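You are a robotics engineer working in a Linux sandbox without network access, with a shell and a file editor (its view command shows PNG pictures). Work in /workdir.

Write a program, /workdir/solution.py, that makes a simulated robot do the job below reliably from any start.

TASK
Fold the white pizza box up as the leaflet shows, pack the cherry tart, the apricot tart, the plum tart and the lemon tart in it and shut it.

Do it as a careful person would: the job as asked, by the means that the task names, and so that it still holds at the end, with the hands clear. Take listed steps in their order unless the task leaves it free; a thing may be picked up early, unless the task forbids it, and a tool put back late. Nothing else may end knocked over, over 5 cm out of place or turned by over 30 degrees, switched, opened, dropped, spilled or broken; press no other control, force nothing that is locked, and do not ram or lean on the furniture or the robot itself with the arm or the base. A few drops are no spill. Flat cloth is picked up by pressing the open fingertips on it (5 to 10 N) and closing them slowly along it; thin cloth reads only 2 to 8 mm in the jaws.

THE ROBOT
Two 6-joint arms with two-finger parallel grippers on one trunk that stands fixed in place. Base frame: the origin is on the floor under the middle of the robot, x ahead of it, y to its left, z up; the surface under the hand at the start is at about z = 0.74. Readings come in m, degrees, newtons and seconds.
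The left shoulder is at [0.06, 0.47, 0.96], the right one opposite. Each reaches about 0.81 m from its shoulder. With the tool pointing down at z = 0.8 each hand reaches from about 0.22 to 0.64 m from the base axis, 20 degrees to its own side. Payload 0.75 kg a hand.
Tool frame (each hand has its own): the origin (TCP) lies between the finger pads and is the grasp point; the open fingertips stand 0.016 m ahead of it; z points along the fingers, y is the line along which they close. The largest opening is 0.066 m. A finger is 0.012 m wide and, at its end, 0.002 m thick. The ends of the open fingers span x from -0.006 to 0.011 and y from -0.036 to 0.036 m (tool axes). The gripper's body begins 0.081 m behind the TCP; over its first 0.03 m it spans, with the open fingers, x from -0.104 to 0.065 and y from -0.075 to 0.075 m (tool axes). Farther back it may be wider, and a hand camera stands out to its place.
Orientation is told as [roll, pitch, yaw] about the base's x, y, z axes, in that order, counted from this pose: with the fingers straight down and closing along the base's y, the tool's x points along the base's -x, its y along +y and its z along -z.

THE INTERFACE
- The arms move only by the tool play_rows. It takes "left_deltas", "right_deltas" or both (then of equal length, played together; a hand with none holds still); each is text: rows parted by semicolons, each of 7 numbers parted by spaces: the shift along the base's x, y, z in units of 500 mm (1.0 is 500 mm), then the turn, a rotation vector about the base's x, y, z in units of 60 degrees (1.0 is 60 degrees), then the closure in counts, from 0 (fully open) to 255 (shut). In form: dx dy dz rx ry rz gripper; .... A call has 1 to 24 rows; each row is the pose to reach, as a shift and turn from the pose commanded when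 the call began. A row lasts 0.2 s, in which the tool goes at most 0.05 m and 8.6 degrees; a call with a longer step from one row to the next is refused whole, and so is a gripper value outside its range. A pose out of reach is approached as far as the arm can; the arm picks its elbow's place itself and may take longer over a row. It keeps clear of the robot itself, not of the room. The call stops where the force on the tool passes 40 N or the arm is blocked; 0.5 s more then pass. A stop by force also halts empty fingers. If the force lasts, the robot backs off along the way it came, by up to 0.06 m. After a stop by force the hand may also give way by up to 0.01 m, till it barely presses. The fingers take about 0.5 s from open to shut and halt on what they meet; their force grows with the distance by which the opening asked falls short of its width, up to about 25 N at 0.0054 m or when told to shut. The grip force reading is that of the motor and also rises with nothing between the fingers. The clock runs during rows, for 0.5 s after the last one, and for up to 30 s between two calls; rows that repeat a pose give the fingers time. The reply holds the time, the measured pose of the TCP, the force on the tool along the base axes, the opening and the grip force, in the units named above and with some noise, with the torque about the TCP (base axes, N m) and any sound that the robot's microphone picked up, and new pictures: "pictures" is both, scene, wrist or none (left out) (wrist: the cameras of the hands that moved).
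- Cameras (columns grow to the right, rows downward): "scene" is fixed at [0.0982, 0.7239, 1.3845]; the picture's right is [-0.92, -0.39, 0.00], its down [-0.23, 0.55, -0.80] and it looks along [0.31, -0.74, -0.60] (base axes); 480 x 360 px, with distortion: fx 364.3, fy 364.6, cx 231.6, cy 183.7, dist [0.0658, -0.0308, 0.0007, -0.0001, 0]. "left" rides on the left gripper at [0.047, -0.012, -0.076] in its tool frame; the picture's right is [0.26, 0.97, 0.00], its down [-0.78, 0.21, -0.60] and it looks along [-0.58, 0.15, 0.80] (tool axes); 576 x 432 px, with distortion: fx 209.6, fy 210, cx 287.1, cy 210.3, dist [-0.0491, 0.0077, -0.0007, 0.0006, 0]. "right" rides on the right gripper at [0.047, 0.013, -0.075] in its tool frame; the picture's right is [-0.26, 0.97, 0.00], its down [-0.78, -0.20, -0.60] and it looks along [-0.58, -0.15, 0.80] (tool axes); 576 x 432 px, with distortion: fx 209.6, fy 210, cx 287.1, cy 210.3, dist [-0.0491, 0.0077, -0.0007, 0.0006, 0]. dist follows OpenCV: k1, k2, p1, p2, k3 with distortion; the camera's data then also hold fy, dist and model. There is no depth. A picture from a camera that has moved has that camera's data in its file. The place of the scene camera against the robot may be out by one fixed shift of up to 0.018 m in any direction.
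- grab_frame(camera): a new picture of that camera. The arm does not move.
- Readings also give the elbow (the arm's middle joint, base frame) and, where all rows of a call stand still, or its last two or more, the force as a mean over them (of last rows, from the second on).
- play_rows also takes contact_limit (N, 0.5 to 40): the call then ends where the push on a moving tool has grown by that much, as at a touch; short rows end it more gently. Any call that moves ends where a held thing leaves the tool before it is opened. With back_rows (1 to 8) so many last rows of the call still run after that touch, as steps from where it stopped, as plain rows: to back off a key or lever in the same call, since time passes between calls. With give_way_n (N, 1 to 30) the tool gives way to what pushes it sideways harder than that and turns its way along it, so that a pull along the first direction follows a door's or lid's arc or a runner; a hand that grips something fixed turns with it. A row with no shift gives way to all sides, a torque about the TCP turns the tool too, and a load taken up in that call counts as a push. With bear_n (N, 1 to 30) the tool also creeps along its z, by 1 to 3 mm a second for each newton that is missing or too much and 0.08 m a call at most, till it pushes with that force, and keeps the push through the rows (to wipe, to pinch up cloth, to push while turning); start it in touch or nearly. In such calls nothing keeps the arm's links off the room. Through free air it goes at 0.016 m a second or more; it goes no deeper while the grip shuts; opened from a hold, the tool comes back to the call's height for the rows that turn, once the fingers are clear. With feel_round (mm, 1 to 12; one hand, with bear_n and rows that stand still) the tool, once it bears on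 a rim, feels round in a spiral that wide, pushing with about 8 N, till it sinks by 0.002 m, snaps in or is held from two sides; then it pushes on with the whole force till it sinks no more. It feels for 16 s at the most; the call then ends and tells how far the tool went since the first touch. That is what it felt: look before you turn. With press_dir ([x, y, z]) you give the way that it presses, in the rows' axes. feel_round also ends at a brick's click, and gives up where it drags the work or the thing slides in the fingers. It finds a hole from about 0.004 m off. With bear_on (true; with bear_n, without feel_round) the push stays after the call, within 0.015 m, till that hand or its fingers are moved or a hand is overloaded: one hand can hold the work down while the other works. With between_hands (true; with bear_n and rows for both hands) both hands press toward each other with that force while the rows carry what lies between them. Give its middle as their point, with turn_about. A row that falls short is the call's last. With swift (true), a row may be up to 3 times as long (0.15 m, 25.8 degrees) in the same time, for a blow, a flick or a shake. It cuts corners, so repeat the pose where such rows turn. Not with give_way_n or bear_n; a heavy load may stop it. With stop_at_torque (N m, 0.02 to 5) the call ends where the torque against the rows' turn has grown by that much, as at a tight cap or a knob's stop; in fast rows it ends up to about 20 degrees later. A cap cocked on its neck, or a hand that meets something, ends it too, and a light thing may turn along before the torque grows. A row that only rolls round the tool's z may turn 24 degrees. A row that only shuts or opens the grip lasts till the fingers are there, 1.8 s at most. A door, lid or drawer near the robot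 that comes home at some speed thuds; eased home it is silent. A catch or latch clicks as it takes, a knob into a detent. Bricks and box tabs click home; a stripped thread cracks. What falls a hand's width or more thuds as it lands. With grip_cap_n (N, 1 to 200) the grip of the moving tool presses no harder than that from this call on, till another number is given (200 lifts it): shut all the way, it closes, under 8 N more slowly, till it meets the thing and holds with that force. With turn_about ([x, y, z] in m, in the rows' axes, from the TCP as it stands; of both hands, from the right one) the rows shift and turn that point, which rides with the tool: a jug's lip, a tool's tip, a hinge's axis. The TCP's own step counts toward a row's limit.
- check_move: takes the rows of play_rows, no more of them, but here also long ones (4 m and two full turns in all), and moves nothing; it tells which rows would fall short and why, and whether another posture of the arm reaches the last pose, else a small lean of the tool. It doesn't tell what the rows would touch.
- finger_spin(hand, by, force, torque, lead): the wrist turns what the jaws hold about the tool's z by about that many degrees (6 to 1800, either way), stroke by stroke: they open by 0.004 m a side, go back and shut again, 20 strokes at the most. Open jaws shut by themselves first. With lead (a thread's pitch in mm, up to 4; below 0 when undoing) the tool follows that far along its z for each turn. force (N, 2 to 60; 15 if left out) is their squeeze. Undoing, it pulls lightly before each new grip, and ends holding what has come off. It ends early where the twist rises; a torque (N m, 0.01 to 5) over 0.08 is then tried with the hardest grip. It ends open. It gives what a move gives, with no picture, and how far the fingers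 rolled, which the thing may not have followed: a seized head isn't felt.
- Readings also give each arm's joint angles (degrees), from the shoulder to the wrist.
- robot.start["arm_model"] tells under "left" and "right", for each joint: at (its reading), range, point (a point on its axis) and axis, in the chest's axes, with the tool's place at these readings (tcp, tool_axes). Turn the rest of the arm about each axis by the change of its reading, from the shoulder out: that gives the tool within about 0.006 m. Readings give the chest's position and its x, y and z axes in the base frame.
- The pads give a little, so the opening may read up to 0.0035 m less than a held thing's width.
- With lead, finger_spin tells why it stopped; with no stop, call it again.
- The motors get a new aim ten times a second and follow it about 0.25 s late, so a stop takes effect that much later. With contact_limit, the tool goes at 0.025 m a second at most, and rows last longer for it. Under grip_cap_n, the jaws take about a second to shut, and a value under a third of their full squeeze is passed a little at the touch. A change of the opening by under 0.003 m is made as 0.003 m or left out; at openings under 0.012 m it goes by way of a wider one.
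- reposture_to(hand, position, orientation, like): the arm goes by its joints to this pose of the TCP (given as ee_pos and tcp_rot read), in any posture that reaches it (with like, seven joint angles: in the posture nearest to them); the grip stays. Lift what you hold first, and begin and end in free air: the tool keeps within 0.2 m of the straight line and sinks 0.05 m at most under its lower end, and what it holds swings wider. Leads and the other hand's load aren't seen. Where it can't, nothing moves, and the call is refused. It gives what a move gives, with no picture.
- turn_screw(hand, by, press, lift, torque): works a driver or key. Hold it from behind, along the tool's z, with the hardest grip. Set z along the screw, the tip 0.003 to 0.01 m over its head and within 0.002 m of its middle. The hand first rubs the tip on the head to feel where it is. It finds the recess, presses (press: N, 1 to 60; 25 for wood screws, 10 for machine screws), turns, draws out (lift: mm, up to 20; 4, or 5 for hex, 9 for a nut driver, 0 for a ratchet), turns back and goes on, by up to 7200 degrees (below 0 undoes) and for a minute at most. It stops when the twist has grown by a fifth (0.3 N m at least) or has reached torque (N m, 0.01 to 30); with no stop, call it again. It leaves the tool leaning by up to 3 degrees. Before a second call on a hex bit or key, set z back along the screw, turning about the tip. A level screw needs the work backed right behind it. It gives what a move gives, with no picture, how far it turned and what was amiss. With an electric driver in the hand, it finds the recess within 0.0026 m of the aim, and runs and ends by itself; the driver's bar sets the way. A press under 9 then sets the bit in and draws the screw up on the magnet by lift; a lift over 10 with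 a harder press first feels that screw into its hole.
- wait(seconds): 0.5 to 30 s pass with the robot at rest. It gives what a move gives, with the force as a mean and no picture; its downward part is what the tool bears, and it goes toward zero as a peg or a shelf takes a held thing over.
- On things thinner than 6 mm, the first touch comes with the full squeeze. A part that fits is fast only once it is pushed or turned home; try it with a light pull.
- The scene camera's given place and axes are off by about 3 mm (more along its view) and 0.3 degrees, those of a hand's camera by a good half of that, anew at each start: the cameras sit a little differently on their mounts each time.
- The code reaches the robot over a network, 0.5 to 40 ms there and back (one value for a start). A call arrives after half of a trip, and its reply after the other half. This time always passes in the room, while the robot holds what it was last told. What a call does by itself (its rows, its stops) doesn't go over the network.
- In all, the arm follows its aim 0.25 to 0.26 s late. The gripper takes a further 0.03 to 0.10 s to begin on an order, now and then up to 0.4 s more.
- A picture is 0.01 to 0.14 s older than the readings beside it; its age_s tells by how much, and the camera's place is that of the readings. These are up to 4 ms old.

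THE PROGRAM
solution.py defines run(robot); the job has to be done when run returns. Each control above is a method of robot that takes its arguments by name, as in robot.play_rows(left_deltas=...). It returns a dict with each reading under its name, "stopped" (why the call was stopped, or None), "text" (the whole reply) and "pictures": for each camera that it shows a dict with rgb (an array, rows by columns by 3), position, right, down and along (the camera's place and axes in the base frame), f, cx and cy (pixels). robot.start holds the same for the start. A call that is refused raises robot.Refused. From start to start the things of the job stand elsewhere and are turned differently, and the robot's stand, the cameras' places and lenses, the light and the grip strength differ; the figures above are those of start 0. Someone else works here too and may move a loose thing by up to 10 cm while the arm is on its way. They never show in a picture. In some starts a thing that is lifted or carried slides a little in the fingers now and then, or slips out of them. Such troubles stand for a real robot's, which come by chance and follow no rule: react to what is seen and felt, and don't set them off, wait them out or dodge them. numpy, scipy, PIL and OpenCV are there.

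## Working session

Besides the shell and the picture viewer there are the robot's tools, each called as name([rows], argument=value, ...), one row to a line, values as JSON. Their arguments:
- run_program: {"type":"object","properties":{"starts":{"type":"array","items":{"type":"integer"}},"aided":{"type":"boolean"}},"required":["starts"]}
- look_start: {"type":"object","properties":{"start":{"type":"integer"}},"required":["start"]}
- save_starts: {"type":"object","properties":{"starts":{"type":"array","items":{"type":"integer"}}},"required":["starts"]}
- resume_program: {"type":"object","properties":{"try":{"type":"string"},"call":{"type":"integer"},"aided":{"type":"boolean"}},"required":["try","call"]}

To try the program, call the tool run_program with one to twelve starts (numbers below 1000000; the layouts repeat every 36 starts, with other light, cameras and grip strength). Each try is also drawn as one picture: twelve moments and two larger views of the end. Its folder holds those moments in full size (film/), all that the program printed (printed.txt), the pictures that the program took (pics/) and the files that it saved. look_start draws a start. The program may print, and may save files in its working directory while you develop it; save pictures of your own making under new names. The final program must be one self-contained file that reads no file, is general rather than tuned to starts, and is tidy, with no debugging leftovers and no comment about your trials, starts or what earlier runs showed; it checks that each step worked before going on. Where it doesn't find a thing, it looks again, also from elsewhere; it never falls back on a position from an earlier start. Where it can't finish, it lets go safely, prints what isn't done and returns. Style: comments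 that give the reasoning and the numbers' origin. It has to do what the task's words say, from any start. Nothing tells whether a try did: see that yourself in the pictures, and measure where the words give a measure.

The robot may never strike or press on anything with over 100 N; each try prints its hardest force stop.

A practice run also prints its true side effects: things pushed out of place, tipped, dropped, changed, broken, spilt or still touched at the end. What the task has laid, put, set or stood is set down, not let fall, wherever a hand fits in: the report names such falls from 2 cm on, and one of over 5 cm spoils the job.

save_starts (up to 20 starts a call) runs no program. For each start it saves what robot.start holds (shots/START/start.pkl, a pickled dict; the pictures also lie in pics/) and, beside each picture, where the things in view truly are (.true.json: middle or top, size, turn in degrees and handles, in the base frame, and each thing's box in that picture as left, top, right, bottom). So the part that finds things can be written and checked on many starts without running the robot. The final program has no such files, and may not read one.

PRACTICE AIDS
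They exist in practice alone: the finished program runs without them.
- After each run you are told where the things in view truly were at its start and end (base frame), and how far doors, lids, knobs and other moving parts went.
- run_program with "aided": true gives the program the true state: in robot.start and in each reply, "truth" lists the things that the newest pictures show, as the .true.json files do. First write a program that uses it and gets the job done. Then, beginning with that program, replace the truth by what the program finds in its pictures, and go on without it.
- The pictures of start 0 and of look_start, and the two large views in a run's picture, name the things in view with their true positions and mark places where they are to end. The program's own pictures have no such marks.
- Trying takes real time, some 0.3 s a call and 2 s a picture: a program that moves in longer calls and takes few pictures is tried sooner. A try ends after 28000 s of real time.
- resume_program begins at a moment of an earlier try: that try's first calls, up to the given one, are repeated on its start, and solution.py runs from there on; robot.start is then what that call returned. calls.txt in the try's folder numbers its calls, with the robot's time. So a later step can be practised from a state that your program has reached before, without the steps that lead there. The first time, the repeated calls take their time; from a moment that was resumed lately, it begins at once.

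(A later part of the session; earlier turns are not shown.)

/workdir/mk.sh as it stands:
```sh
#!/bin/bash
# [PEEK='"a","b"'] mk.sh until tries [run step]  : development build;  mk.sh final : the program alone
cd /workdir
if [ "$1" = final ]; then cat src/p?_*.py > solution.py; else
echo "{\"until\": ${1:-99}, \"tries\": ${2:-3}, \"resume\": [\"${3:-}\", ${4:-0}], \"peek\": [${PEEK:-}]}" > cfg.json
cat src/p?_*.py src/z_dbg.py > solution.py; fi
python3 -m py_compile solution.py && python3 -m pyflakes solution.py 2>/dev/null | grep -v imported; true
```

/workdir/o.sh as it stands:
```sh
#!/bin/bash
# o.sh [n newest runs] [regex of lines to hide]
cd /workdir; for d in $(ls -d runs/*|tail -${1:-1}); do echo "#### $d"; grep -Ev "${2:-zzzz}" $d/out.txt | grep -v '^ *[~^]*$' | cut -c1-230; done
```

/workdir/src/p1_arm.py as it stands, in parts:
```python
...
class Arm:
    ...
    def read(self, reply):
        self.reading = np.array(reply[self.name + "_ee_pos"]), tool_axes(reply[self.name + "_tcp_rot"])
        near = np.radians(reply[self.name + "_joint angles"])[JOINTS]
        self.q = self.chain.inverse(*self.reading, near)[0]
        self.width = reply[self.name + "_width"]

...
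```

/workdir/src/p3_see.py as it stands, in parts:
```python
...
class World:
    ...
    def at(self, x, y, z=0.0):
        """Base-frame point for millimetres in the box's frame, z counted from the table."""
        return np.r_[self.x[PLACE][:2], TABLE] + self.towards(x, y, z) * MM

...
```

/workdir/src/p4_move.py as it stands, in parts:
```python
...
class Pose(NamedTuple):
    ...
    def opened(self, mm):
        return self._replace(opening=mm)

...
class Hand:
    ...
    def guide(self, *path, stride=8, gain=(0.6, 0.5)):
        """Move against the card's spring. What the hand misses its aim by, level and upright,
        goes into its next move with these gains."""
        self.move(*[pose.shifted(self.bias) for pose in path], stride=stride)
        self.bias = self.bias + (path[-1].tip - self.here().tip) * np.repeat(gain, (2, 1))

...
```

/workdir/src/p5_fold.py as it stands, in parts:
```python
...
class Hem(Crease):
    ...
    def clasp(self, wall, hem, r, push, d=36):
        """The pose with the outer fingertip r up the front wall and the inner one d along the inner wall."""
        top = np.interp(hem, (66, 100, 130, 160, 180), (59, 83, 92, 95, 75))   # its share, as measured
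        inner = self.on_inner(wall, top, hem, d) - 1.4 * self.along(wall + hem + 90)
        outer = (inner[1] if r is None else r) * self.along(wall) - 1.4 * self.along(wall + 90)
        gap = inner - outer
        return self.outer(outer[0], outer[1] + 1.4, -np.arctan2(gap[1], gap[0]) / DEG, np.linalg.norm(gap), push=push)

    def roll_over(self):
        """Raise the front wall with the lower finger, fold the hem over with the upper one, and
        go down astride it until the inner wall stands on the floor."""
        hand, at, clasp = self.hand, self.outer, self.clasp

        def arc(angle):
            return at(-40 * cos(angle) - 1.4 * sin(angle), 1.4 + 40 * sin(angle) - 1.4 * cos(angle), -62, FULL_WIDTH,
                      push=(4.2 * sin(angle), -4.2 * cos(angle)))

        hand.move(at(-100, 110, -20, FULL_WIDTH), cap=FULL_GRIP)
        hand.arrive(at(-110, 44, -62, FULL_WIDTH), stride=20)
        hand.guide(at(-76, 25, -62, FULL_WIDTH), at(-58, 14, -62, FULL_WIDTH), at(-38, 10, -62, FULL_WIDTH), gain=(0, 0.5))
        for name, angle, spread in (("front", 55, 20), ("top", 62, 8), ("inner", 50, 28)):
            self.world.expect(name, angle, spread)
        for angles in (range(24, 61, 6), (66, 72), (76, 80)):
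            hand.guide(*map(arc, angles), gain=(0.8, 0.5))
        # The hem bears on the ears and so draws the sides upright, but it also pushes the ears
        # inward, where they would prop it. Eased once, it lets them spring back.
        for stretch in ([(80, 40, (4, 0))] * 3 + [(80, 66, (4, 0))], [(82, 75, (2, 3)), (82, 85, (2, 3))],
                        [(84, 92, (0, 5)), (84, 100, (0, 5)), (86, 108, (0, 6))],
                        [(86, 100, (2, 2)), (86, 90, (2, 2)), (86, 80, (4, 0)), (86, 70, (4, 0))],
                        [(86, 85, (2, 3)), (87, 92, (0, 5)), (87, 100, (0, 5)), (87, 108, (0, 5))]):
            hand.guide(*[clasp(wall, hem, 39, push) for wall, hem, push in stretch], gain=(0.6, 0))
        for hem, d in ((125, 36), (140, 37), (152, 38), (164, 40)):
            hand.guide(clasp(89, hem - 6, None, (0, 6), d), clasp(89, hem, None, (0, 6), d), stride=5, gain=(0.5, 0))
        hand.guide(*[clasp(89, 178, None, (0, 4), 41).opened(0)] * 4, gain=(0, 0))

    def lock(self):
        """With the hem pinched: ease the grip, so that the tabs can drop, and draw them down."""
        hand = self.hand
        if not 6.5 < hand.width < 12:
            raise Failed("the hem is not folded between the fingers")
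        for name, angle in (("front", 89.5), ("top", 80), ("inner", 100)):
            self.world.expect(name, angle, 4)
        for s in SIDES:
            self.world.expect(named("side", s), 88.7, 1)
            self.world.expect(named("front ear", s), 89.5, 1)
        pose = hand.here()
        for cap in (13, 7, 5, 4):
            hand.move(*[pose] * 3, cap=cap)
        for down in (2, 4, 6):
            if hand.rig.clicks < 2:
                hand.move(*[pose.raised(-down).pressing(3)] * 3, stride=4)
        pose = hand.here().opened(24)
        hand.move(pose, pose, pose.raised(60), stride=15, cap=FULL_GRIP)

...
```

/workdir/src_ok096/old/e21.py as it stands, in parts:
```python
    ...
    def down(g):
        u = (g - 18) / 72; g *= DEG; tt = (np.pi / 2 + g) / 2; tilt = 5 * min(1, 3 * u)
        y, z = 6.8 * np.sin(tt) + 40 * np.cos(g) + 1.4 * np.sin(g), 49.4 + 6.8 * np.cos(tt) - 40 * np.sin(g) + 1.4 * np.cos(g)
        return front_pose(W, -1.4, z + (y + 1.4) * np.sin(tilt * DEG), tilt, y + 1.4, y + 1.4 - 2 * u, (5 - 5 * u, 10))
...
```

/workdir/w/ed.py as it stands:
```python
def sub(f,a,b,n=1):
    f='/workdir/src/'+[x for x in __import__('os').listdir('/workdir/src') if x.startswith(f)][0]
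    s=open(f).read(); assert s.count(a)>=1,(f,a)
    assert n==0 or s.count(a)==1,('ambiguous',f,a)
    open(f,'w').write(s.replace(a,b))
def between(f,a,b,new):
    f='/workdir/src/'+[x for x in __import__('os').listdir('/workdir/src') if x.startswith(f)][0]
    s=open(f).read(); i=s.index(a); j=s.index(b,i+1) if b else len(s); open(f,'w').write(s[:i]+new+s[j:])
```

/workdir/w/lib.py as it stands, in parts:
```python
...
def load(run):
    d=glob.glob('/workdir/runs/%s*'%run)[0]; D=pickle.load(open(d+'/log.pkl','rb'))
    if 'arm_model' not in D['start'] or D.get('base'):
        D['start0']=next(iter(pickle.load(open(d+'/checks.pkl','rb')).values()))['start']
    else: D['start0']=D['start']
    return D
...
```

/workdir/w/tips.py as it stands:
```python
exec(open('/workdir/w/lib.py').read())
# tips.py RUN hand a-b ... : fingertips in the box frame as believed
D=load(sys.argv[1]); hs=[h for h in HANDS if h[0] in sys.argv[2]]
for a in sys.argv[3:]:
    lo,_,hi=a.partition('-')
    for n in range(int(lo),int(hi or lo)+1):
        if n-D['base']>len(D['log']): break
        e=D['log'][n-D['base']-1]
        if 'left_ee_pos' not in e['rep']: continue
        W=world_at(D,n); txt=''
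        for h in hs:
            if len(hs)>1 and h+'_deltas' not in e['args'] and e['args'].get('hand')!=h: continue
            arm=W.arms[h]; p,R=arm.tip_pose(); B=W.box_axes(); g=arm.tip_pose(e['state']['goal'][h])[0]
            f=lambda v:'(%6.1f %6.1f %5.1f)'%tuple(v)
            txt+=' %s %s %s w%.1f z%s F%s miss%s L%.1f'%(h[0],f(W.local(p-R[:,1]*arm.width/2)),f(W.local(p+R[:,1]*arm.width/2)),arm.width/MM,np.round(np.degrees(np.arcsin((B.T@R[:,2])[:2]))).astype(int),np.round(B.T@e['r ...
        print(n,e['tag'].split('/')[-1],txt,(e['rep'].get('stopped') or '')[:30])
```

```bash
cd /workdir; ./o.sh 1 | cut -c1-180
```

```text
#### runs/098_start8
== STEP 7 folding and locking the front wall call 249 t398 real 0 level 0.0 1.2
254   measure/observe rr q0.62 box 405 -40 -7.5 err 0.5 6.6 -0.5 play 0.11
269   measure/observe rr q0.66 box 406 -39 -7.5 err 1.2 6.6 -0.5 inner=10.4~1(12.2) play 0.15
274   crease_top/observe r q0.47 box 407 -39 -7.5 err 1.6 7.3 -0.5 play 0.23
274   crease_top/observe r q0.47 box 407 -39 -7.5 err 1.7 7.4 -0.5 play 0.21
287   fold_front/observe lr q0.87 box 406 -40 -7.5 err 0.6 5.9 -0.5 front=21.8~1(21.7) top=53.6~3(56.0) inner=13.1~4(10.1) play 0.14
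289 peek roll_over w66.0 f0.0 front=22 top=56 inner=10 side-=73 fe-=75 be-=74 side+=71 fe+=75 be+=73
291 peek roll_over w66.0 f0.0 front=22 top=56 inner=10 side-=73 fe-=75 be-=74 side+=71 fe+=75 be+=73
293 peek roll_over w66.0 f0.0 front=22 top=56 inner=10 side-=73 fe-=75 be-=74 side+=71 fe+=75 be+=73
295 peek roll_over w66.0 f0.0 front=65 top=56 inner=10 side-=72 fe-=80 be-=74 side+=71 fe+=80 be+=73
297 peek roll_over w66.0 f0.0 front=73 top=54 inner=10 side-=72 fe-=83 be-=74 side+=71 fe+=84 be+=73
299 peek roll_over w66.0 f0.0 front=78 top=51 inner=10 side-=72 fe-=89 be-=74 side+=71 fe+=89 be+=73
301 peek roll_over w47.7 f0.3 front=84 top=48 inner=12 side-=72 fe-=96 be-=74 side+=72 fe+=97 be+=73
303 peek roll_over w47.7 f1.0 front=86 top=59 inner=18 side-=77 fe-=107 be-=74 side+=76 fe+=108 be+=73
305 peek roll_over w42.8 f0.6 front=87 top=78 inner=23 side-=90 fe-=112 be-=74 side+=90 fe+=113 be+=73
307 peek roll_over w49.6 f1.6 front=82 top=58 inner=16 side-=81 fe-=89 be-=74 side+=81 fe+=89 be+=73
309 peek roll_over w44.0 f0.9 front=86 top=87 inner=26 side-=89 fe-=89 be-=74 side+=89 fe+=89 be+=73
311 peek roll_over w40.0 f0.5 front=88 top=97 inner=34 side-=90 fe-=90 be-=74 side+=90 fe+=90 be+=73
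313 peek roll_over w31.6 f1.4 front=88 top=97 inner=49 side-=90 fe-=90 be-=74 side+=90 fe+=90 be+=73
315 STOPPED ['fold_front', 'roll_over'] stopped in row 3 (right hand): the held thing left the tool; the commanded pose is now the measured one
315 peek roll_over w25.1 f0.4 front=89 top=97 inner=61 side-=90 fe-=90 be-=74 side+=90 fe+=90 be+=73
318 peek roll_over w28.5 f0.6 front=89 top=97 inner=59 side-=90 fe-=90 be-=74 side+=90 fe+=90 be+=73
320 peek roll_over w22.9 f12.5 front=89 top=96 inner=64 side-=90 fe-=90 be-=74 side+=90 fe+=90 be+=73
322 peek roll_over w17.4 f22.0 front=89 top=80 inner=86 side-=89 fe-=90 be-=74 side+=89 fe+=90 be+=73
While folding and locking the front wall: the hem is not folded between the fingers.
337   <module>/find_box_again slr q0.77 box 402 -36 -7.2 err 1.1 4.7 0.8 front=51.6~2(50.1) top=63.8~5(56.4) inner=19.1~4(42.1) side+=71.7~1(?88.6) play 0.18
337   <module>/find_box_again slr q0.84 box 401 -36 -7.2 err 0.4 5.0 0.8 front=52.1~2(50.1) top=64.4~5(56.4) inner=19.2~4(42.1) side+=71.7~1(?88.6) play 0.24
343 peek roll_over w65.4 f0.0 front=50 top=56 inner=42 side-=77 fe-=76 be-=74 side+=77 fe+=77 be+=73
345 peek roll_over w65.4 f0.1 front=50 top=56 inner=42 side-=77 fe-=76 be-=74 side+=77 fe+=77 be+=73
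347 peek roll_over w65.4 f0.1 front=50 top=56 inner=42 side-=77 fe-=76 be-=74 side+=77 fe+=77 be+=73
349 peek roll_over w65.7 f0.3 front=68 top=50 inner=39 side-=76 fe-=84 be-=74 side+=76 fe+=84 be+=73
351 peek roll_over w65.7 f0.1 front=73 top=48 inner=38 side-=75 fe-=88 be-=74 side+=75 fe+=88 be+=73
353 peek roll_over w65.7 f0.3 front=80 top=45 inner=37 side-=75 fe-=96 be-=74 side+=75 fe+=96 be+=73
355 peek roll_over w48.0 f0.6 front=82 top=42 inner=35 side-=76 fe-=93 be-=74 side+=76 fe+=93 be+=73
357 peek roll_over w45.6 f1.8 front=85 top=39 inner=46 side-=78 fe-=99 be-=74 side+=78 fe+=99 be+=73
359 peek roll_over w43.4 f1.5 front=92 top=43 inner=55 side-=85 fe-=109 be-=74 side+=85 fe+=109 be+=73
361 peek roll_over w46.8 f1.3 front=82 top=52 inner=41 side-=82 fe-=89 be-=74 side+=82 fe+=89 be+=73
363 peek roll_over w43.4 f0.6 front=86 top=62 inner=59 side-=86 fe-=89 be-=74 side+=86 fe+=89 be+=73
365 peek roll_over w37.5 f0.6 front=87 top=68 inner=70 side-=87 fe-=89 be-=74 side+=87 fe+=89 be+=73
367 peek roll_over w32.5 f0.8 front=88 top=81 inner=72 side-=88 fe-=89 be-=74 side+=88 fe+=89 be+=73
369 STOPPED ['fold_front', 'roll_over'] stopped in row 4 (right hand): the held thing left the tool; the commanded pose is now the measured one
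369 peek roll_over w27.3 f0.6 front=88 top=87 inner=73 side-=89 fe-=90 be-=74 side+=89 fe+=90 be+=73
372 peek roll_over w27.3 f0.5 front=88 top=87 inner=72 side-=89 fe-=90 be-=74 side+=89 fe+=90 be+=73
374 peek roll_over w21.4 f5.6 front=89 top=86 inner=78 side-=89 fe-=90 be-=74 side+=89 fe+=90 be+=73
376 peek roll_over w8.4 f24.9 front=90 top=71 inner=109 side-=88 fe-=90 be-=74 side+=88 fe+=90 be+=73
378 peek lock w8.7 f13.6 front=90 top=72 inner=109 side-=88 fe-=90 be-=74 side+=88 fe+=90 be+=73
380 peek lock w9.0 f6.9 front=90 top=72 inner=109 side-=88 fe-=90 be-=74 side+=88 fe+=90 be+=73
382 peek lock w9.0 f7.1 front=90 top=72 inner=109 side-=88 fe-=90 be-=74 side+=88 fe+=90 be+=73
384 peek lock w9.0 f3.8 front=90 top=73 inner=107 side-=88 fe-=90 be-=74 side+=88 fe+=90 be+=73
386 TEXT ['fold_front', 'lock'] heard: click, click
386 peek lock w9.0 f4.0 front=90 top=80 inner=100 side-=89 fe-=90 be-=74 side+=89 fe+=90 be+=73
388 peek lock w24.2 f0.0 front=90 top=80 inner=99 side-=89 fe-=90 be-=74 side+=89 fe+=90 be+=73
393   press_home/observe r q0.60 box 400 -35 -7.2 err -0.6 4.7 -0.2 front=88.4~0(89.5) top=80.0~4(80.1) inner=100.0~4(98.9) play 0.08
== STEP 8 folding the lid's wings call 396 t582 real 148 level 0.0 1.0
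```

```bash
cd /workdir && python3 w/tips.py 098 r 301-322 357-388 | cut -c1-150; python3 - <<'EOF'
exec(open('/workdir/w/lib.py').read())
D=load('098')
print([(n,D['log'][n-250]['rep'].get('left_wrist_force')) for n in (313,315,317,318,322,367,369,371,372,376)])
EOF
```

```text
301 roll_over  r (  -0.1 -102.6  42.2) (  -0.0  -69.6  76.7) w47.7 z[ 0 46] F[ 6  3 -5] miss[4.5 3.3 1.6] L1.0 
303 roll_over  r (  -0.9 -102.2  42.8) (  -0.6  -60.2  65.5) w47.7 z[ 0 28] F[10  7  2] miss[3.8 4.3 2.7] L1.0 
305 roll_over  r (  -1.4  -99.9  45.6) (  -1.0  -57.3  48.9) w42.8 z[0 4] F[6 9 6] miss[2.9 4.4 4.8] L1.0 
307 roll_over  r (  -4.2 -103.4  41.4) (  -4.5  -63.6  71.0) w49.6 z[ 0 37] F[-4 -4 -2] miss[-1.   1.9  0.9] L1.0 
309 roll_over  r (  -0.9 -101.8  39.2) (  -0.7  -57.8  41.2) w44.0 z[0 3] F[4 4 1] miss[-0.1  1.6 -1.8] L1.0 
311 roll_over  r (  -1.1 -101.5  28.3) (  -1.0  -61.5  28.2) w40.0 z[0 0] F[ -7 -11   4] miss[-0.8 -0.2 -3. ] L1.0 
313 roll_over  r (  -1.5  -98.0  19.6) (  -1.6  -66.4  19.6) w31.6 z[0 0] F[1 5 4] miss[-1.8  0.6 -3.4] L1.0 
315 roll_over  r (  -1.7  -98.4  13.6) (  -1.8  -73.3  13.5) w25.1 z[-1  0] F[1 2 0] miss[-2.8 -0.4 -3.7] L1.0 stopped in row 3 (right hand):
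317 check  r (  -1.8  -97.9  13.8) (  -1.9  -72.8  13.8) w25.1 z[0 0] F[2 2 0] miss[-2.9  0.  -3.4] L1.0 
318 roll_over  r (  -2.1  -99.2  13.7) (  -2.3  -70.8  13.7) w28.5 z[0 0] F[-3 -3  2] miss[-3.2  0.4 -3.5] L1.0 
320 roll_over  r (  -1.8  -96.8  13.5) (  -1.9  -73.9  13.6) w22.9 z[0 0] F[-3  0  6] miss[-4.   3.1  1.2] L1.0 
322 roll_over  r (  -1.7  -96.8  13.7) (  -1.8  -79.4  14.0) w17.4 z[0 1] F[-11  -8   2] miss[-4.8  6.5  2.9] L1.0 
357 roll_over  r (  -1.1 -101.7  42.4) (  -0.9  -61.6  64.0) w45.6 z[ 0 28] F[8 5 0] miss[3.2 4.1 3.2] L1.0 
359 roll_over  r (  -1.9  -97.3  46.7) (  -1.7  -54.1  50.4) w43.4 z[1 5] F[ 7 10  9] miss[1.8 7.3 7.5] L1.0 
361 roll_over  r (  -3.6 -103.7  39.3) (  -3.9  -66.1  67.3) w46.8 z[ 0 37] F[-3 -4 -2] miss[-1.2  2.2 -0.6] L1.0 
363 roll_over  r (   0.4 -103.0  37.1) (   0.5  -59.6  39.3) w43.4 z[0 3] F[5 6 0] miss[ 0.7  1.  -2.5] L1.0 
365 roll_over  r (  -2.4 -100.7  25.7) (  -2.4  -63.2  25.5) w37.5 z[0 0] F[1 1 0] miss[-1.9 -0.6 -4.3] L1.0 
367 roll_over  r (  -1.8 -101.0  15.8) (  -1.9  -68.5  15.4) w32.5 z[-1 -1] F[-6 -9 -1] miss[-2.5 -2.2 -6. ] L1.0 
369 roll_over  r (  -1.8  -99.3  10.4) (  -1.8  -72.0  10.2) w27.3 z[-1  0] F[1 3 1] miss[-3.4 -1.7 -5.6] L1.0 stopped in row 4 (right hand):
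371 check  r (  -1.9  -99.0  10.4) (  -1.9  -71.7  10.3) w27.3 z[-1  0] F[2 3 0] miss[-3.5 -1.5 -5.5] L1.0 
372 roll_over  r (  -1.9  -99.0  10.5) (  -1.9  -71.7  10.4) w27.3 z[0 0] F[-2 -2  0] miss[-3.5 -1.5 -5.4] L1.0 
374 roll_over  r (  -1.7  -97.4  10.4) (  -1.8  -76.0  10.4) w21.4 z[0 0] F[-11 -13   2] miss[-4.2  0.1 -0.6] L1.0 
376 roll_over  r (  -1.2  -96.4  10.6) (  -1.3  -88.0  10.6) w8.4 z[0 0] F[-12 -14   5] miss[-4.6  0.   1.1] L1.0 
378 lock  r (  -1.3  -96.5  10.7) (  -1.4  -87.8  10.8) w8.7 z[0 0] F[-5 -7 -4] miss[-0.1  0.1  0.1] L1.0 
380 lock  r (  -1.3  -96.5  10.6) (  -1.4  -87.5  10.7) w9.0 z[0 0] F[-4 -6 -2] miss[-0.1  0.2  0. ] L1.0 
382 lock  r (  -1.4  -96.4  10.6) (  -1.4  -87.4  10.7) w9.0 z[0 0] F[-4 -5 -2] miss[-0.1  0.3  0. ] L1.0 
384 lock  r (  -1.4  -96.3  10.6) (  -1.4  -87.3  10.7) w9.0 z[0 0] F[-6 -6 -2] miss[-0.1  0.4  0. ] L1.0 
386 lock  r (  -1.0  -96.3   8.1) (  -1.1  -87.3   8.1) w9.0 z[0 0] F[ -9 -11   0] miss[ 0.2  0.5 -0.5] L1.0 
388 lock  r (  -0.2  -98.4  70.1) (  -0.4  -74.2  70.5) w24.2 z[0 1] F[ 7 10  0] miss[0.7 5.4 2.2] L1.0 
[(313, [0.0, 0.0, 19.0]), (315, [-6.1, 5.6, 2.5]), (317, [19.2, -16.4, 17.1]), (318, [17.6, -16.0, 16.8]), (322, [15.1, -13.5, 16.7]), (367, [2.2, -2.5, 17.3]), (369, [-5.2, 4.7, 2.3]), (371, [17.8, -16.7, 17.2]), (372, [17.8, -14.7, 18.1]), (376, [14.2, -11.9, 18.0])]
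```

```bash
cd /workdir && cat > /tmp/e4.py <<'EOF'
exec(open('w/ed.py').read())
between('p5', '        for hem, d in ((125, 36), (140, 37)', '    def lock(self):', '''        hand.guide(clasp(89, 119, None, (0, 6)), clasp(89, 125, None, (0, 6)), stride=5, gain=(0.5, 0))
        for hem, d in ((140, 37), (152, 40), (164, 43.5)):
            pose = clasp(89, hem - 6, None, (0, 2), d - 1)
            # opened for a moment, lest the robot take the fingers' slide for a lost grip and stop
            loose = [pose.opened(hand.width + 5)] * 2 * (hem == 152)
            hand.guide(*loose, pose, clasp(89, hem, None, (0, 2), d), stride=5, gain=(0.5, 0.5))
        # The tabs scrape over the floor, which takes about all of the grip, even this low down.
        # If they stick, a roll of the hand lifts the inner wall a little and the arm helps to push.
        for roll, outward in ((0, 2), (8, 6), (11, 10)):
            if hand.width > 12:
                hand.guide(*[at(-1.5, ZPINCH, tilt, 9, 0, (-outward, 0)) for tilt in (0, -roll, -roll, -roll, 0, 0)], gain=(0, 0.5))

''')
sub('p5', 'ZPINCH', '7.5')
sub('p5', "        for down in (2, 4, 6):", "        for down in (1.5, 3, 4):")
EOF
python3 /tmp/e4.py; PEEK='"roll_over","lock"' ./mk.sh 8 2 097_start8 7
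```

```text
(no output)
```

resume_program(try="097_start8", call=249, aided=true)

```text
start 8: the program ran to its end; ended at 581 s after 142 calls; force stops 1, the hardest at 40 N; side effects: none; picture: runs/099_start8/film.png
truly, at the start (base frame, m): white pizza box middle [0.41, -0.125, 0.741], turned -2.0 degrees; cherry tart middle [0.361, 0.388, 0.751], turned -47.0 degrees; white pizza box inside top [0.41, -0.123, 0.743], turned -2.0 degrees; apricot tart middle [0.45, -0.415, 0.751], turned 57.0 degrees; plum tart middle [0.538, 0.393, 0.751], turned 169.0 degrees; lemon tart middle [0.56, -0.455, 0.751], turned -56.0 degrees; white pizza box inner wall middle [0.403, -0.3, 0.741], turned to 0.0 degrees (shut 90.0, open 0.0); white pizza box wall top middle [0.404, -0.273, 0.741], turned to -0.0 degrees (shut 90.0, open 0.0); white pizza box front wall middle [0.405, -0.246, 0.741], turned to -0.0 degrees (shut 90.0, open 0.0); white pizza box right front ear middle [0.52, -0.252, 0.741], turned to -0.0 degrees (shut 90.0, open 0.0); white pizza box left front ear middle [0.289, -0.243, 0.741], turned to -0.0 degrees (shut 90.0, open 0.0); white pizza box left back ear middle [0.299, -0.001, 0.741], turned to 0.0 degrees (shut 90.0, open 0.0); white pizza box left lid wing middle [0.313, 0.118, 0.741], turned to 0.0 degrees (shut 90.0, open 0.0); white pizza box back wall middle [0.414, -0.004, 0.741], turned to -0.0 degrees (shut 90.0, open 0.0); white pizza box lid middle [0.418, 0.111, 0.741], turned to 0.0 degrees (shut 90.0, open 0.0); white pizza box right side middle [0.525, -0.129, 0.741], turned to 0.0 degrees (shut 90.0, open 0.0)
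truly, at the end (base frame, m): white pizza box middle [0.408, -0.047, 0.741], turned -7.0 degrees; cherry tart middle [0.361, 0.388, 0.751], turned -47.0 degrees; white pizza box inside top [0.408, -0.045, 0.743], turned -7.0 degrees; plum tart middle [0.538, 0.393, 0.751], turned 169.0 degrees; lemon tart middle [0.56, -0.455, 0.751], turned -56.0 degrees; white pizza box wall top middle [0.396, -0.14, 0.79], turned to 86.0 degrees (shut 90.0, open 0.0); white pizza box inner wall middle [0.397, -0.136, 0.766], turned to 93.1 degrees (shut 90.0, open 0.0); white pizza box front wall middle [0.396, -0.143, 0.766], turned to 89.4 degrees (shut 90.0, open 0.0); white pizza box right front ear middle [0.459, -0.147, 0.766], turned to 89.6 degrees (shut 90.0, open 0.0); white pizza box right back ear middle [0.486, 0.045, 0.766], turned to 72.7 degrees (shut 90.0, open 0.0); white pizza box left back ear middle [0.355, 0.061, 0.766], turned to 73.7 degrees (shut 90.0, open 0.0); white pizza box right side middle [0.499, -0.058, 0.766], turned to 89.0 degrees (shut 90.0, open 0.0); white pizza box left side middle [0.317, -0.036, 0.766], turned to 89.0 degrees (shut 90.0, open 0.0); white pizza box back wall middle [0.423, 0.073, 0.742], turned to 0.0 degrees (shut 90.0, open 0.0); white pizza box lid middle [0.437, 0.188, 0.742], turned to -0.0 degrees (shut 90.0, open 0.0); white pizza box right lid wing middle [0.542, 0.178, 0.742], turned to 0.2 degrees (shut 90.0, open 0.0)
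truly, parts that move: white pizza box inner wall turns from 90 (shut) to 0 (open) degrees: 0 at the start, 0 to 108.7 on the way, 93.1 at the end; white pizza box wall top turns from 90 (shut) to 0 (open) degrees: -0 at the start, -0.8 to 107.1 on the way, 86 at the end; white pizza box front wall turns from 90 (shut) to 0 (open) degrees: -0 at the start, -0.2 to 91.6 on the way, 89.4 at the end; white pizza box right front ear turns from 90 (shut) to 0 (open) degrees: -0 at the start, -0 to 114.5 on the way, 89.6 at the end; white pizza box left front ear turns from 90 (shut) to 0 (open) degrees: -0 at the start, -0 to 112.7 on the way, 89.6 at the end; white pizza box left back ear turns from 90 (shut) to 0 (open) degrees: 0 at the start, 0 to 73.9 on the way, 73.7 at the end; white pizza box left lid wing turns from 90 (shut) to 0 (open) degrees: 0 at the start, 0 to 0.1 on the way, 0.1 at the end; white pizza box back wall turns from 90 (shut) to 0 (open) degrees: -0 at the start, -0 to 0.2 on the way, 0 at the end
```

```bash
cd /workdir; ./o.sh 1 | cut -c1-150 | sed 's/ be[-+]=[0-9]*//g'; python3 w/tips.py 099 r 309-334 | cut -c1-150
```

```text
#### runs/099_start8
== STEP 7 folding and locking the front wall call 249 t398 real 0 level 0.0 1.2
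254   measure/observe rr q0.60 box 406 -41 -7.5 err 0.6 6.5 -0.5 play 0.11
269   measure/observe rr q0.59 box 405 -40 -7.4 err 0.2 6.3 -0.4 inner=11.4~1(12.3) play 0.11
274   crease_top/observe r q0.53 box 406 -39 -7.4 err 0.5 6.8 -0.4 play 0.18
287   fold_front/observe lr q0.40 box 404 -40 -7.5 err -0.7 5.6 -0.5 front=16.6~1(23.3) top=77.0~3(56.1) inner=12.1~6(10.2) play 0.10
287   fold_front/observe lr q0.46 box 404 -41 -7.7 err -0.9 5.0 -0.7 front=16.3~1(23.3) top=75.8~3(56.1) inner=11.9~6(10.2) play 0.14
289 peek roll_over w66.0 f0.1 front=23 top=56 inner=10 side-=73 fe-=75 side+=71 fe+=75
291 peek roll_over w66.0 f0.1 front=23 top=56 inner=10 side-=73 fe-=75 side+=71 fe+=75
293 peek roll_over w66.0 f0.1 front=23 top=56 inner=10 side-=73 fe-=75 side+=71 fe+=75
295 peek roll_over w66.0 f0.0 front=59 top=56 inner=10 side-=72 fe-=77 side+=71 fe+=77
297 peek roll_over w66.0 f0.1 front=70 top=56 inner=10 side-=72 fe-=82 side+=71 fe+=82
299 peek roll_over w66.0 f0.0 front=76 top=52 inner=10 side-=72 fe-=87 side+=71 fe+=88
301 peek roll_over w47.7 f0.3 front=81 top=51 inner=13 side-=73 fe-=94 side+=72 fe+=95
303 peek roll_over w48.0 f1.4 front=84 top=61 inner=19 side-=78 fe-=105 side+=77 fe+=106
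305 peek roll_over w42.8 f1.4 front=87 top=77 inner=24 side-=90 fe-=113 side+=90 fe+=114
307 peek roll_over w49.3 f0.5 front=83 top=56 inner=15 side-=81 fe-=90 side+=81 fe+=90
309 peek roll_over w43.7 f0.3 front=84 top=85 inner=27 side-=89 fe-=89 side+=89 fe+=90
311 peek roll_over w38.7 f1.7 front=88 top=94 inner=36 side-=90 fe-=89 side+=90 fe+=89
313 peek roll_over w32.2 f2.4 front=88 top=97 inner=40 side-=90 fe-=90 side+=90 fe+=90
315 peek roll_over w29.1 f2.9 front=88 top=97 inner=53 side-=90 fe-=90 side+=90 fe+=90
317 STOPPED ['fold_front', 'roll_over'] stopped in row 5 (left hand): the force on the tool passed its limit at 40 N (the readings are from after the 
317 peek roll_over w24.5 f9.3 front=89 top=96 inner=63 side-=90 fe-=90 side+=90 fe+=90
While folding and locking the front wall: stopped in row 5 (left hand): the force on the tool passed its limit at 40 N (the readings are from after th
333   <module>/find_box_again slr q0.81 box 407 -41 -7.0 err -0.4 5.9 -0.0 front=52.5~3(50.2) top=65.1~5(56.5) inner=23.6~4(33.9) side+=71.7~1(?89.9) 
333   <module>/find_box_again slr q0.83 box 407 -42 -7.0 err -0.3 5.4 -0.0 front=52.8~2(50.2) top=64.9~5(56.5) inner=23.5~4(33.9) side+=71.7~1(?89.9) 
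339 peek roll_over w65.7 f0.0 front=50 top=56 inner=34 side-=77 fe-=76 side+=77 fe+=77
341 peek roll_over w65.7 f0.1 front=50 top=56 inner=34 side-=77 fe-=76 side+=77 fe+=77
343 peek roll_over w65.7 f0.0 front=50 top=56 inner=34 side-=77 fe-=76 side+=77 fe+=77
345 peek roll_over w66.0 f1.0 front=65 top=53 inner=33 side-=75 fe-=81 side+=75 fe+=81
347 peek roll_over w66.0 f0.6 front=71 top=50 inner=32 side-=74 fe-=86 side+=74 fe+=86
349 peek roll_over w66.0 f0.5 front=79 top=47 inner=31 side-=74 fe-=93 side+=74 fe+=93
351 peek roll_over w48.0 f1.2 front=80 top=44 inner=30 side-=75 fe-=91 side+=75 fe+=91
353 peek roll_over w47.7 f1.5 front=88 top=44 inner=35 side-=77 fe-=104 side+=77 fe+=104
355 peek roll_over w42.8 f0.5 front=92 top=51 inner=46 side-=85 fe-=112 side+=85 fe+=112
357 peek roll_over w49.9 f1.7 front=82 top=54 inner=34 side-=81 fe-=89 side+=81 fe+=89
359 peek roll_over w44.3 f0.0 front=86 top=71 inner=50 side-=87 fe-=89 side+=87 fe+=89
361 peek roll_over w40.3 f0.1 front=87 top=84 inner=53 side-=88 fe-=89 side+=88 fe+=89
363 peek roll_over w33.2 f1.2 front=88 top=90 inner=55 side-=89 fe-=90 side+=89 fe+=90
365 peek roll_over w27.3 f2.4 front=88 top=92 inner=63 side-=89 fe-=90 side+=89 fe+=90
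367 peek roll_over w22.9 f8.1 front=89 top=94 inner=65 side-=90 fe-=90 side+=90 fe+=90
369 peek roll_over w18.3 f25.9 front=89 top=83 inner=83 side-=89 fe-=90 side+=89 fe+=90
371 peek roll_over w9.3 f23.1 front=90 top=70 inner=109 side-=88 fe-=90 side+=88 fe+=90
373 peek lock w8.7 f12.0 front=90 top=72 inner=108 side-=88 fe-=90 side+=88 fe+=90
375 peek lock w9.0 f7.2 front=90 top=72 inner=108 side-=88 fe-=90 side+=88 fe+=90
377 peek lock w9.0 f7.4 front=90 top=72 inner=108 side-=88 fe-=90 side+=88 fe+=90
379 peek lock w9.0 f3.4 front=90 top=72 inner=108 side-=88 fe-=90 side+=88 fe+=90
381 TEXT ['fold_front', 'lock'] heard: click, click
381 peek lock w9.3 f4.1 front=90 top=80 inner=100 side-=89 fe-=90 side+=89 fe+=90
383 peek lock w24.2 f0.1 front=90 top=80 inner=99 side-=89 fe-=90 side+=89 fe+=90
388   press_home/observe r q0.55 box 406 -42 -6.9 err -1.7 5.3 0.1 front=88.2~0(89.5) top=80.1~4(80.2) inner=100.0~4(98.8) play 0.07
== STEP 8 folding the lid's wings call 391 t581 real 175 level 0.0 1.2
309 roll_over  r (   0.5 -102.4  41.3) (   0.5  -58.7  43.3) w43.7 z[0 3] F[3 3 2] miss[ 0.2  0.4 -1.4] L1.2 
311 roll_over  r (   0.1 -100.6  30.2) (   0.1  -61.9  30.3) w38.7 z[0 0] F[-8 -9  2] miss[ 0.1 -0.8 -2.6] L1.2 
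313 roll_over  r (   0.3  -97.0  26.2) (   0.3  -64.8  26.4) w32.2 z[0 0] F[-4 -5  2] miss[0.4 1.1 1.8] L1.2 
315 roll_over  r (  -0.5  -97.0  18.5) (  -0.5  -67.9  18.7) w29.1 z[0 0] F[-12 -14   1] miss[-0.3  2.4  3. ] L1.2 
317 roll_over  r (  -0.8  -96.6   9.9) (  -0.8  -72.1  10.1) w24.5 z[0 1] F[2 2 1] miss[-0.9  4.5  2.3] L1.2 stopped in row 5 (left hand): 
319 check  r (  -0.5  -96.4   9.8) (  -0.6  -72.5  10.1) w23.9 z[0 1] F[1 1 2] miss[ 0.3 -0.1 -0. ] L1.2 
320 withdraw  r (  -1.0 -102.8  11.2) (  -1.0  -62.5  11.9) w40.3 z[0 1] F[ 6 11 -4] miss[-0.4  1.7 -1.4] L1.2 
321 withdraw  r (   1.7 -101.7  59.8) (   1.5  -61.7  60.7) w40.0 z[0 1] F[-3 -6 -1] miss[2.2 3.2 2.3] L1.2 
322 rise  r (   6.6  -98.4 109.9) (   6.5  -58.7 111.1) w39.7 z[1 2] F[10 12  1] miss[ 4.9  3.2 -0.7] L1.2 
323 withdraw  r (   6.2  -98.7 109.6) (   6.1  -59.0 110.7) w39.7 z[1 2] F[ 8 10  2] miss[ 4.6  2.9 -1. ] L1.2 
324 withdraw  r (   6.1  -98.6 109.4) (   5.9  -58.9 110.5) w39.7 z[1 2] F[6 9 0] miss[ 4.4  2.9 -1.2] L1.2 
325 rise  r (   5.9  -98.7 109.4) (   5.7  -59.0 110.5) w39.7 z[1 2] F[6 7 0] miss[ 4.2  2.8 -1.2] L1.2 
326 fly  r (  -6.4 -222.8 202.2) ( -34.2 -194.4 202.1) w39.7 z[10 10] F[10 12  2] miss[ -21.9 -126.9   91. ] L1.2 
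327 look_down  r (   3.1 -232.4 202.0) ( -43.0 -185.6 201.9) w65.7 z[11 10] F[ 0  1 -1] miss[0.1 1.  0.8] L1.2 
328 rise  r (   3.3 -232.3 202.1) ( -42.8 -185.5 202.1) w65.7 z[11 10] F[0 2 1] miss[0.1 0.1 0.2] L1.2 
329 fly  r (   3.5 -232.3 202.2) ( -42.6 -185.5 202.2) w65.7 z[11 10] F[ 1  1 -1] miss[0.3 0.2 0.3] L1.2 
330 look_down  r (   3.6 -232.4 202.3) ( -42.5 -185.5 202.3) w65.7 z[11 11] F[1 2 0] miss[0.5 0.1 0.4] L1.2 
334 fly  r (  -1.9 -231.0 204.7) ( -47.6 -183.9 204.6) w65.7 z[11 11] F[1 2 0] miss[ 1.1 -0.1  0.5] L1.2 
```

```bash
cd /workdir && python3 w/tips.py 099 r 359-381 | cut -c1-150; python3 - <<'EOF'
exec(open('/workdir/w/lib.py').read())
D=load('099')
for n in (289,301,305,309,311,313,315,317,319,359,363,365,367,369,371,373):
    r=D['log'][n-250]['rep']; print(n,r.get('left_ee_pos'),r.get('left_wrist_force'),r.get('left_moment'))
print(D['log'][317-250]['args'])
EOF
```

```text
359 roll_over  r (   0.1 -103.8  35.9) (   0.1  -59.5  37.7) w44.3 z[-1  2] F[6 6 0] miss[-1.  -0.8 -4.4] L1.2 
361 roll_over  r (  -0.4 -102.3  23.9) (  -0.4  -62.0  23.6) w40.3 z[0 0] F[1 2 0] miss[-1.4 -2.5 -6.6] L1.2 
363 roll_over  r (  -0.7  -98.6  20.2) (  -1.0  -65.4  20.1) w33.2 z[0 0] F[-6 -9 -2] miss[-2.1 -1.1 -1.9] L1.2 
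365 roll_over  r (  -1.0  -98.4  14.5) (  -1.2  -71.1  14.4) w27.3 z[0 0] F[ -9 -12  -1] miss[-2.7 -1.7 -1.8] L1.2 
367 roll_over  r (  -0.6  -97.7  14.1) (  -0.7  -74.8  14.0) w22.9 z[0 0] F[-13 -15   6] miss[-2.8 -0.3  3.7] L1.2 
369 roll_over  r (  -0.6  -97.4  14.3) (  -0.7  -79.1  14.6) w18.3 z[0 1] F[-7 -3  6] miss[-3.1  4.6  7.1] L1.2 
371 roll_over  r (   0.1  -97.0  13.6) (   0.1  -87.7  13.6) w9.3 z[-1  0] F[-8 -6 16] miss[-2.4  0.4  9.1] L1.2 
373 lock  r (   0.7  -96.5  14.2) (   0.7  -87.8  14.2) w8.7 z[-1  0] F[1 2 0] miss[0.6 0.1 0.6] L1.2 
375 lock  r (   0.7  -96.8  14.0) (   0.7  -87.8  13.9) w9.0 z[-1  0] F[-1 -3  0] miss[0.7 0.  0.3] L1.2 
377 lock  r (   0.8  -96.8  13.9) (   0.8  -87.8  13.8) w9.0 z[-1  0] F[-2 -3  1] miss[0.8 0.  0.2] L1.2 
379 lock  r (   0.8  -96.8  13.8) (   0.8  -87.8  13.8) w9.0 z[-1  0] F[2 2 2] miss[0.7 0.  0.2] L1.2 
381 lock  r (   0.5  -97.3  11.7) (   0.5  -88.0  11.7) w9.3 z[-1  0] F[ -8 -10   0] miss[ 0.5 -0.3 -0.5] L1.2 
289 [0.4218, -0.0015, 0.7641] [0.0, -0.5, 18.6] [-0.1, -0.11, 0.03]
301 [0.4218, -0.0014, 0.7641] [0.1, 0.2, 18.7] [-0.09, -0.1, 0.01]
305 [0.4219, -0.0014, 0.764] [1.0, -1.1, 18.2] [-0.09, -0.1, -0.03]
309 [0.4218, -0.0014, 0.764] [-0.1, -0.2, 19.7] [-0.08, -0.09, 0.01]
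311 [0.4218, -0.0014, 0.764] [-0.5, 0.2, 18.7] [-0.09, -0.05, 0.02]
313 [0.4218, -0.0014, 0.764] [0.3, -0.4, 18.2] [-0.08, -0.13, 0.04]
315 [0.4218, -0.0014, 0.764] [0.8, 1.3, 18.5] [-0.15, -0.25, 0.12]
317 [0.4219, -0.004, 0.7674] [4.1, -5.1, 0.3] [0.07, 0.0, -0.04]
319 [0.4222, -0.0022, 0.7641] [-12.3, 9.4, 15.7] [-0.29, -0.34, 0.27]
359 [0.424, -0.0002, 0.764] [1.2, -0.7, 17.7] [-0.1, -0.24, 0.08]
363 [0.424, -0.0002, 0.764] [0.2, 0.1, 17.4] [-0.1, -0.17, 0.04]
365 [0.424, -0.0002, 0.764] [0.6, -0.3, 18.1] [-0.09, -0.24, 0.08]
367 [0.4243, 0.0001, 0.7639] [0.6, 0.3, 18.2] [-0.12, -0.29, 0.14]
369 [0.4243, 0.0001, 0.764] [0.4, -0.6, 17.8] [-0.1, -0.13, 0.07]
371 [0.4246, 0.0003, 0.7639] [0.5, -0.7, 17.2] [-0.08, -0.15, -0.01]
373 [0.4246, 0.0005, 0.7642] [-6.7, 7.0, 18.9] [-0.25, -0.29, 0.3]
{'right_deltas': '-0.010235 -0.012940 -0.031352 -0.018784 0.018192 0.000012 157; -0.010379 -0.015109 -0.037107 -0.018625 0.018565 0.000457 157; -0.010972 -0.018868 -0.041478 -0.018409 0.018967 0.001023 172; -0.010972 -0.018868 -0.041478 -0.018409 0.018967 0.001023 172; -0.000520 -0.007831 -0.016195 0.000358 0.001086 0.001614 172'}
```

```bash
cd /workdir && cat > /tmp/e5.py <<'EOF'
exec(open('w/ed.py').read())
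between('p5', '        for hem, d in ((140, 37), (152, 40)', '    def lock(self):', '''        # The tabs meet the floor at 158 degrees; till then the fingers slide down easily.
        for hem, d in ((138, 37), (148, 42), (153, 46), (154, 47)):
            pose = clasp(89, hem, None, (0, 2), d)
            # opened for a moment, lest the robot take that slide for a lost grip and stop
            hand.guide(*[pose.opened(hand.width + 5)] * 2 * (hem == 148), pose, stride=5, gain=(0.4, 0.6))
        # Scraping the tabs over the floor takes about all of the grip, even this low down. If they
        # stick, a roll of the hand lifts the inner wall a little, and the arm helps to push.
        for roll, outward in ((0, 0), (8, 3), (11, 6), (11, 6)):
            if hand.width > 12:
                hand.guide(*[at(-1.5, hand.height, tilt, 9, 0, (-outward, 0)) for tilt in (0, -roll, -roll, -roll, 0, 0)], gain=(0, 0))

''')
EOF
python3 /tmp/e5.py; PEEK='"roll_over","lock"' ./mk.sh 8 2 097_start8 7
```

```text
(no output)
```

resume_program(try="097_start8", call=249, aided=true)

```text
start 8: the program ran to its end; ended at 519 s after 92 calls; force stops 0; side effects: none; picture: runs/100_start8/film.png
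truly, at the start (base frame, m): white pizza box middle [0.41, -0.125, 0.741], turned -2.0 degrees; cherry tart middle [0.361, 0.388, 0.751], turned -47.0 degrees; white pizza box inside top [0.41, -0.123, 0.743], turned -2.0 degrees; apricot tart middle [0.45, -0.415, 0.751], turned 57.0 degrees; plum tart middle [0.538, 0.393, 0.751], turned 169.0 degrees; lemon tart middle [0.56, -0.455, 0.751], turned -56.0 degrees; white pizza box inner wall middle [0.403, -0.3, 0.741], turned to 0.0 degrees (shut 90.0, open 0.0); white pizza box wall top middle [0.404, -0.273, 0.741], turned to -0.0 degrees (shut 90.0, open 0.0); white pizza box front wall middle [0.405, -0.246, 0.741], turned to -0.0 degrees (shut 90.0, open 0.0); white pizza box right front ear middle [0.52, -0.252, 0.741], turned to -0.0 degrees (shut 90.0, open 0.0); white pizza box left front ear middle [0.289, -0.243, 0.741], turned to -0.0 degrees (shut 90.0, open 0.0); white pizza box left back ear middle [0.299, -0.001, 0.741], turned to 0.0 degrees (shut 90.0, open 0.0); white pizza box left lid wing middle [0.313, 0.118, 0.741], turned to 0.0 degrees (shut 90.0, open 0.0); white pizza box back wall middle [0.414, -0.004, 0.741], turned to -0.0 degrees (shut 90.0, open 0.0); white pizza box lid middle [0.418, 0.111, 0.741], turned to 0.0 degrees (shut 90.0, open 0.0); white pizza box right side middle [0.525, -0.129, 0.741], turned to 0.0 degrees (shut 90.0, open 0.0)
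truly, at the end (base frame, m): white pizza box middle [0.406, -0.045, 0.741], turned -7.0 degrees; cherry tart middle [0.361, 0.388, 0.751], turned -47.0 degrees; white pizza box inside top [0.406, -0.044, 0.743], turned -7.0 degrees; apricot tart middle [0.457, -0.467, 0.751], turned 51.0 degrees; plum tart middle [0.538, 0.393, 0.751], turned 169.0 degrees; lemon tart middle [0.56, -0.455, 0.751], turned -56.0 degrees; white pizza box wall top middle [0.394, -0.138, 0.79], turned to 86.4 degrees (shut 90.0, open 0.0); white pizza box inner wall middle [0.394, -0.134, 0.766], turned to 92.8 degrees (shut 90.0, open 0.0); white pizza box front wall middle [0.393, -0.142, 0.766], turned to 89.4 degrees (shut 90.0, open 0.0); white pizza box right front ear middle [0.456, -0.146, 0.766], turned to 89.6 degrees (shut 90.0, open 0.0); white pizza box left front ear middle [0.331, -0.13, 0.766], turned to 89.6 degrees (shut 90.0, open 0.0); white pizza box right back ear middle [0.484, 0.046, 0.766], turned to 72.8 degrees (shut 90.0, open 0.0); white pizza box left back ear middle [0.353, 0.063, 0.766], turned to 73.8 degrees (shut 90.0, open 0.0); white pizza box right side middle [0.497, -0.057, 0.766], turned to 89.0 degrees (shut 90.0, open 0.0); white pizza box left side middle [0.314, -0.034, 0.766], turned to 89.0 degrees (shut 90.0, open 0.0); white pizza box back wall middle [0.421, 0.074, 0.742], turned to 0.1 degrees (shut 90.0, open 0.0)
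truly, parts that move: white pizza box inner wall turns from 90 (shut) to 0 (open) degrees: 0 at the start, 0 to 108.4 on the way, 92.8 at the end; white pizza box wall top turns from 90 (shut) to 0 (open) degrees: -0 at the start, -0.2 to 109.9 on the way, 86.4 at the end; white pizza box front wall turns from 90 (shut) to 0 (open) degrees: -0 at the start, -0.2 to 89.9 on the way, 89.4 at the end; white pizza box right front ear turns from 90 (shut) to 0 (open) degrees: -0 at the start, -0 to 116.3 on the way, 89.6 at the end; white pizza box left front ear turns from 90 (shut) to 0 (open) degrees: -0 at the start, -0 to 114.3 on the way, 89.6 at the end; white pizza box left back ear turns from 90 (shut) to 0 (open) degrees: 0 at the start, 0 to 73.9 on the way, 73.8 at the end; white pizza box left lid wing turns from 90 (shut) to 0 (open) degrees: 0 at the start, 0 to 0 on the way, 0 at the end; white pizza box back wall turns from 90 (shut) to 0 (open) degrees: -0 at the start, -0 to 0.3 on the way, 0.1 at the end
```

```bash
cd /workdir; ./o.sh 1 'w66.0' | cut -c1-150 | sed 's/ be[-+]=[0-9]*//g'; python3 w/tips.py 100 r 309-334 | cut -c1-150
```

```text
#### runs/100_start8
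== STEP 7 folding and locking the front wall call 249 t398 real 0 level 0.0 1.2
254   measure/observe rr q0.64 box 405 -40 -7.5 err 0.2 6.6 -0.5 play 0.11
269   measure/observe rr q0.63 box 405 -40 -7.5 err 0.4 6.5 -0.5 inner=12.2~1(13.0) play 0.11
274   crease_top/observe r q0.39 box 406 -39 -7.5 err 1.0 6.9 -0.5 play 0.18
274   crease_top/observe r q0.35 box 406 -39 -7.5 err 1.3 7.2 -0.5 play 0.19
287   fold_front/observe lr q0.21 box 405 -41 -7.0 err 0.1 5.2 0.0 front=17.3~1(23.6) top=77.3~4(57.6) inner=12.2~6(10.8) play 0.11
287   fold_front/observe lr q0.44 box 403 -41 -6.7 err -1.8 4.7 0.3 front=15.9~1(23.6) top=75.6~3(57.6) inner=11.9~6(10.8) play 0.17
301 peek roll_over w47.7 f0.4 front=79 top=53 inner=14 side-=73 fe-=93 side+=72 fe+=94
303 peek roll_over w48.0 f1.7 front=83 top=62 inner=19 side-=77 fe-=106 side+=76 fe+=107
305 peek roll_over w43.1 f1.0 front=86 top=79 inner=24 side-=91 fe-=114 side+=91 fe+=116
307 peek roll_over w46.2 f0.9 front=83 top=57 inner=17 side-=81 fe-=90 side+=81 fe+=90
309 peek roll_over w43.4 f1.1 front=83 top=87 inner=27 side-=90 fe-=89 side+=90 fe+=89
311 peek roll_over w37.8 f1.5 front=87 top=90 inner=44 side-=90 fe-=89 side+=90 fe+=89
313 peek roll_over w34.1 f1.6 front=88 top=91 inner=48 side-=90 fe-=90 side+=89 fe+=90
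315 peek roll_over w31.9 f1.5 front=88 top=96 inner=55 side-=90 fe-=90 side+=90 fe+=90
317 peek roll_over w31.9 f1.7 front=88 top=97 inner=54 side-=90 fe-=90 side+=90 fe+=90
319 peek roll_over w30.1 f3.0 front=88 top=96 inner=56 side-=90 fe-=90 side+=90 fe+=90
321 peek roll_over w8.1 f30.6 front=90 top=72 inner=108 side-=88 fe-=90 side+=88 fe+=90
323 peek lock w8.7 f13.7 front=90 top=72 inner=108 side-=88 fe-=90 side+=88 fe+=90
325 peek lock w9.0 f6.7 front=90 top=72 inner=108 side-=88 fe-=90 side+=88 fe+=90
327 peek lock w9.0 f6.8 front=90 top=72 inner=108 side-=88 fe-=90 side+=88 fe+=90
329 peek lock w9.0 f3.6 front=90 top=73 inner=107 side-=88 fe-=90 side+=88 fe+=90
331 TEXT ['fold_front', 'lock'] heard: click, click
331 peek lock w9.3 f3.8 front=90 top=81 inner=100 side-=89 fe-=90 side+=89 fe+=90
333 peek lock w24.2 f0.0 front=90 top=80 inner=99 side-=89 fe-=90 side+=89 fe+=90
338   press_home/observe r q0.58 box 404 -40 -7.2 err -2.2 5.8 -0.2 front=88.4~0(89.5) top=79.8~4(80.4) inner=100.0~4(98.6) play 0.08
== STEP 8 folding the lid's wings call 341 t519 real 106 level 0.0 1.1
309 roll_over  r (  -0.2 -102.6  40.3) (  -0.2  -59.2  42.2) w43.4 z[0 3] F[-1 -1  2] miss[-0.2  0.2 -1.2] L1.1 
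311 roll_over  r (  -0.3  -99.0  28.8) (  -0.3  -61.2  28.9) w37.8 z[0 0] F[-7 -9  2] miss[-0.4  0.3 -2.7] L1.1 
313 roll_over  r (   0.0  -96.7  25.3) (   0.1  -62.6  25.5) w34.1 z[0 0] F[ -7 -10   2] miss[-0.2  2.5  1.2] L1.1 
315 roll_over  r (  -0.1  -97.9  13.4) (  -0.1  -66.0  13.6) w31.9 z[0 0] F[-2 -2 -3] miss[-0.3  1.9 -1.5] L1.1 
317 roll_over  r (  -0.2  -96.8  11.9) (  -0.1  -65.0  12.1) w31.9 z[0 0] F[-5 -7 -1] miss[-0.4  3.7  1.3] L1.1 
319 roll_over  r (  -1.0  -95.8  10.8) (  -0.9  -65.7  11.1) w30.1 z[0 1] F[-6 -6  1] miss[-1.3  4.8  2.7] L1.1 
321 roll_over  r (  -0.9  -94.9  12.6) (  -0.9  -86.8  12.8) w8.1 z[1 1] F[-5 -2 -3] miss[-1.6  6.2  3.6] L1.1 
323 lock  r (  -0.7  -95.0  12.6) (  -0.7  -86.3  12.8) w8.7 z[1 1] F[1 1 0] miss[0.2 0.1 0. ] L1.1 
325 lock  r (  -1.0  -95.3  13.0) (  -1.0  -86.3  13.1) w9.0 z[0 1] F[ -8 -12  -4] miss[-0.1  0.   0.3] L1.1 
327 lock  r (  -1.0  -95.2  13.0) (  -1.0  -86.2  13.1) w9.0 z[0 1] F[ -6 -11  -4] miss[-0.1  0.1  0.3] L1.1 
329 lock  r (  -0.9  -95.2  13.0) (  -0.9  -86.2  13.1) w9.0 z[0 1] F[1 1 0] miss[0.  0.1 0.3] L1.1 
331 lock  r (  -0.7  -95.4   9.2) (  -0.7  -86.1   9.3) w9.3 z[0 1] F[-1 -2  0] miss[ 0.2  0.1 -2. ] L1.1 
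333 lock  r (  -0.5 -101.4  69.8) (  -0.5  -77.2  70.2) w24.2 z[1 1] F[-1 -2 -2] miss[0.2 1.5 0.7] L1.1 
```

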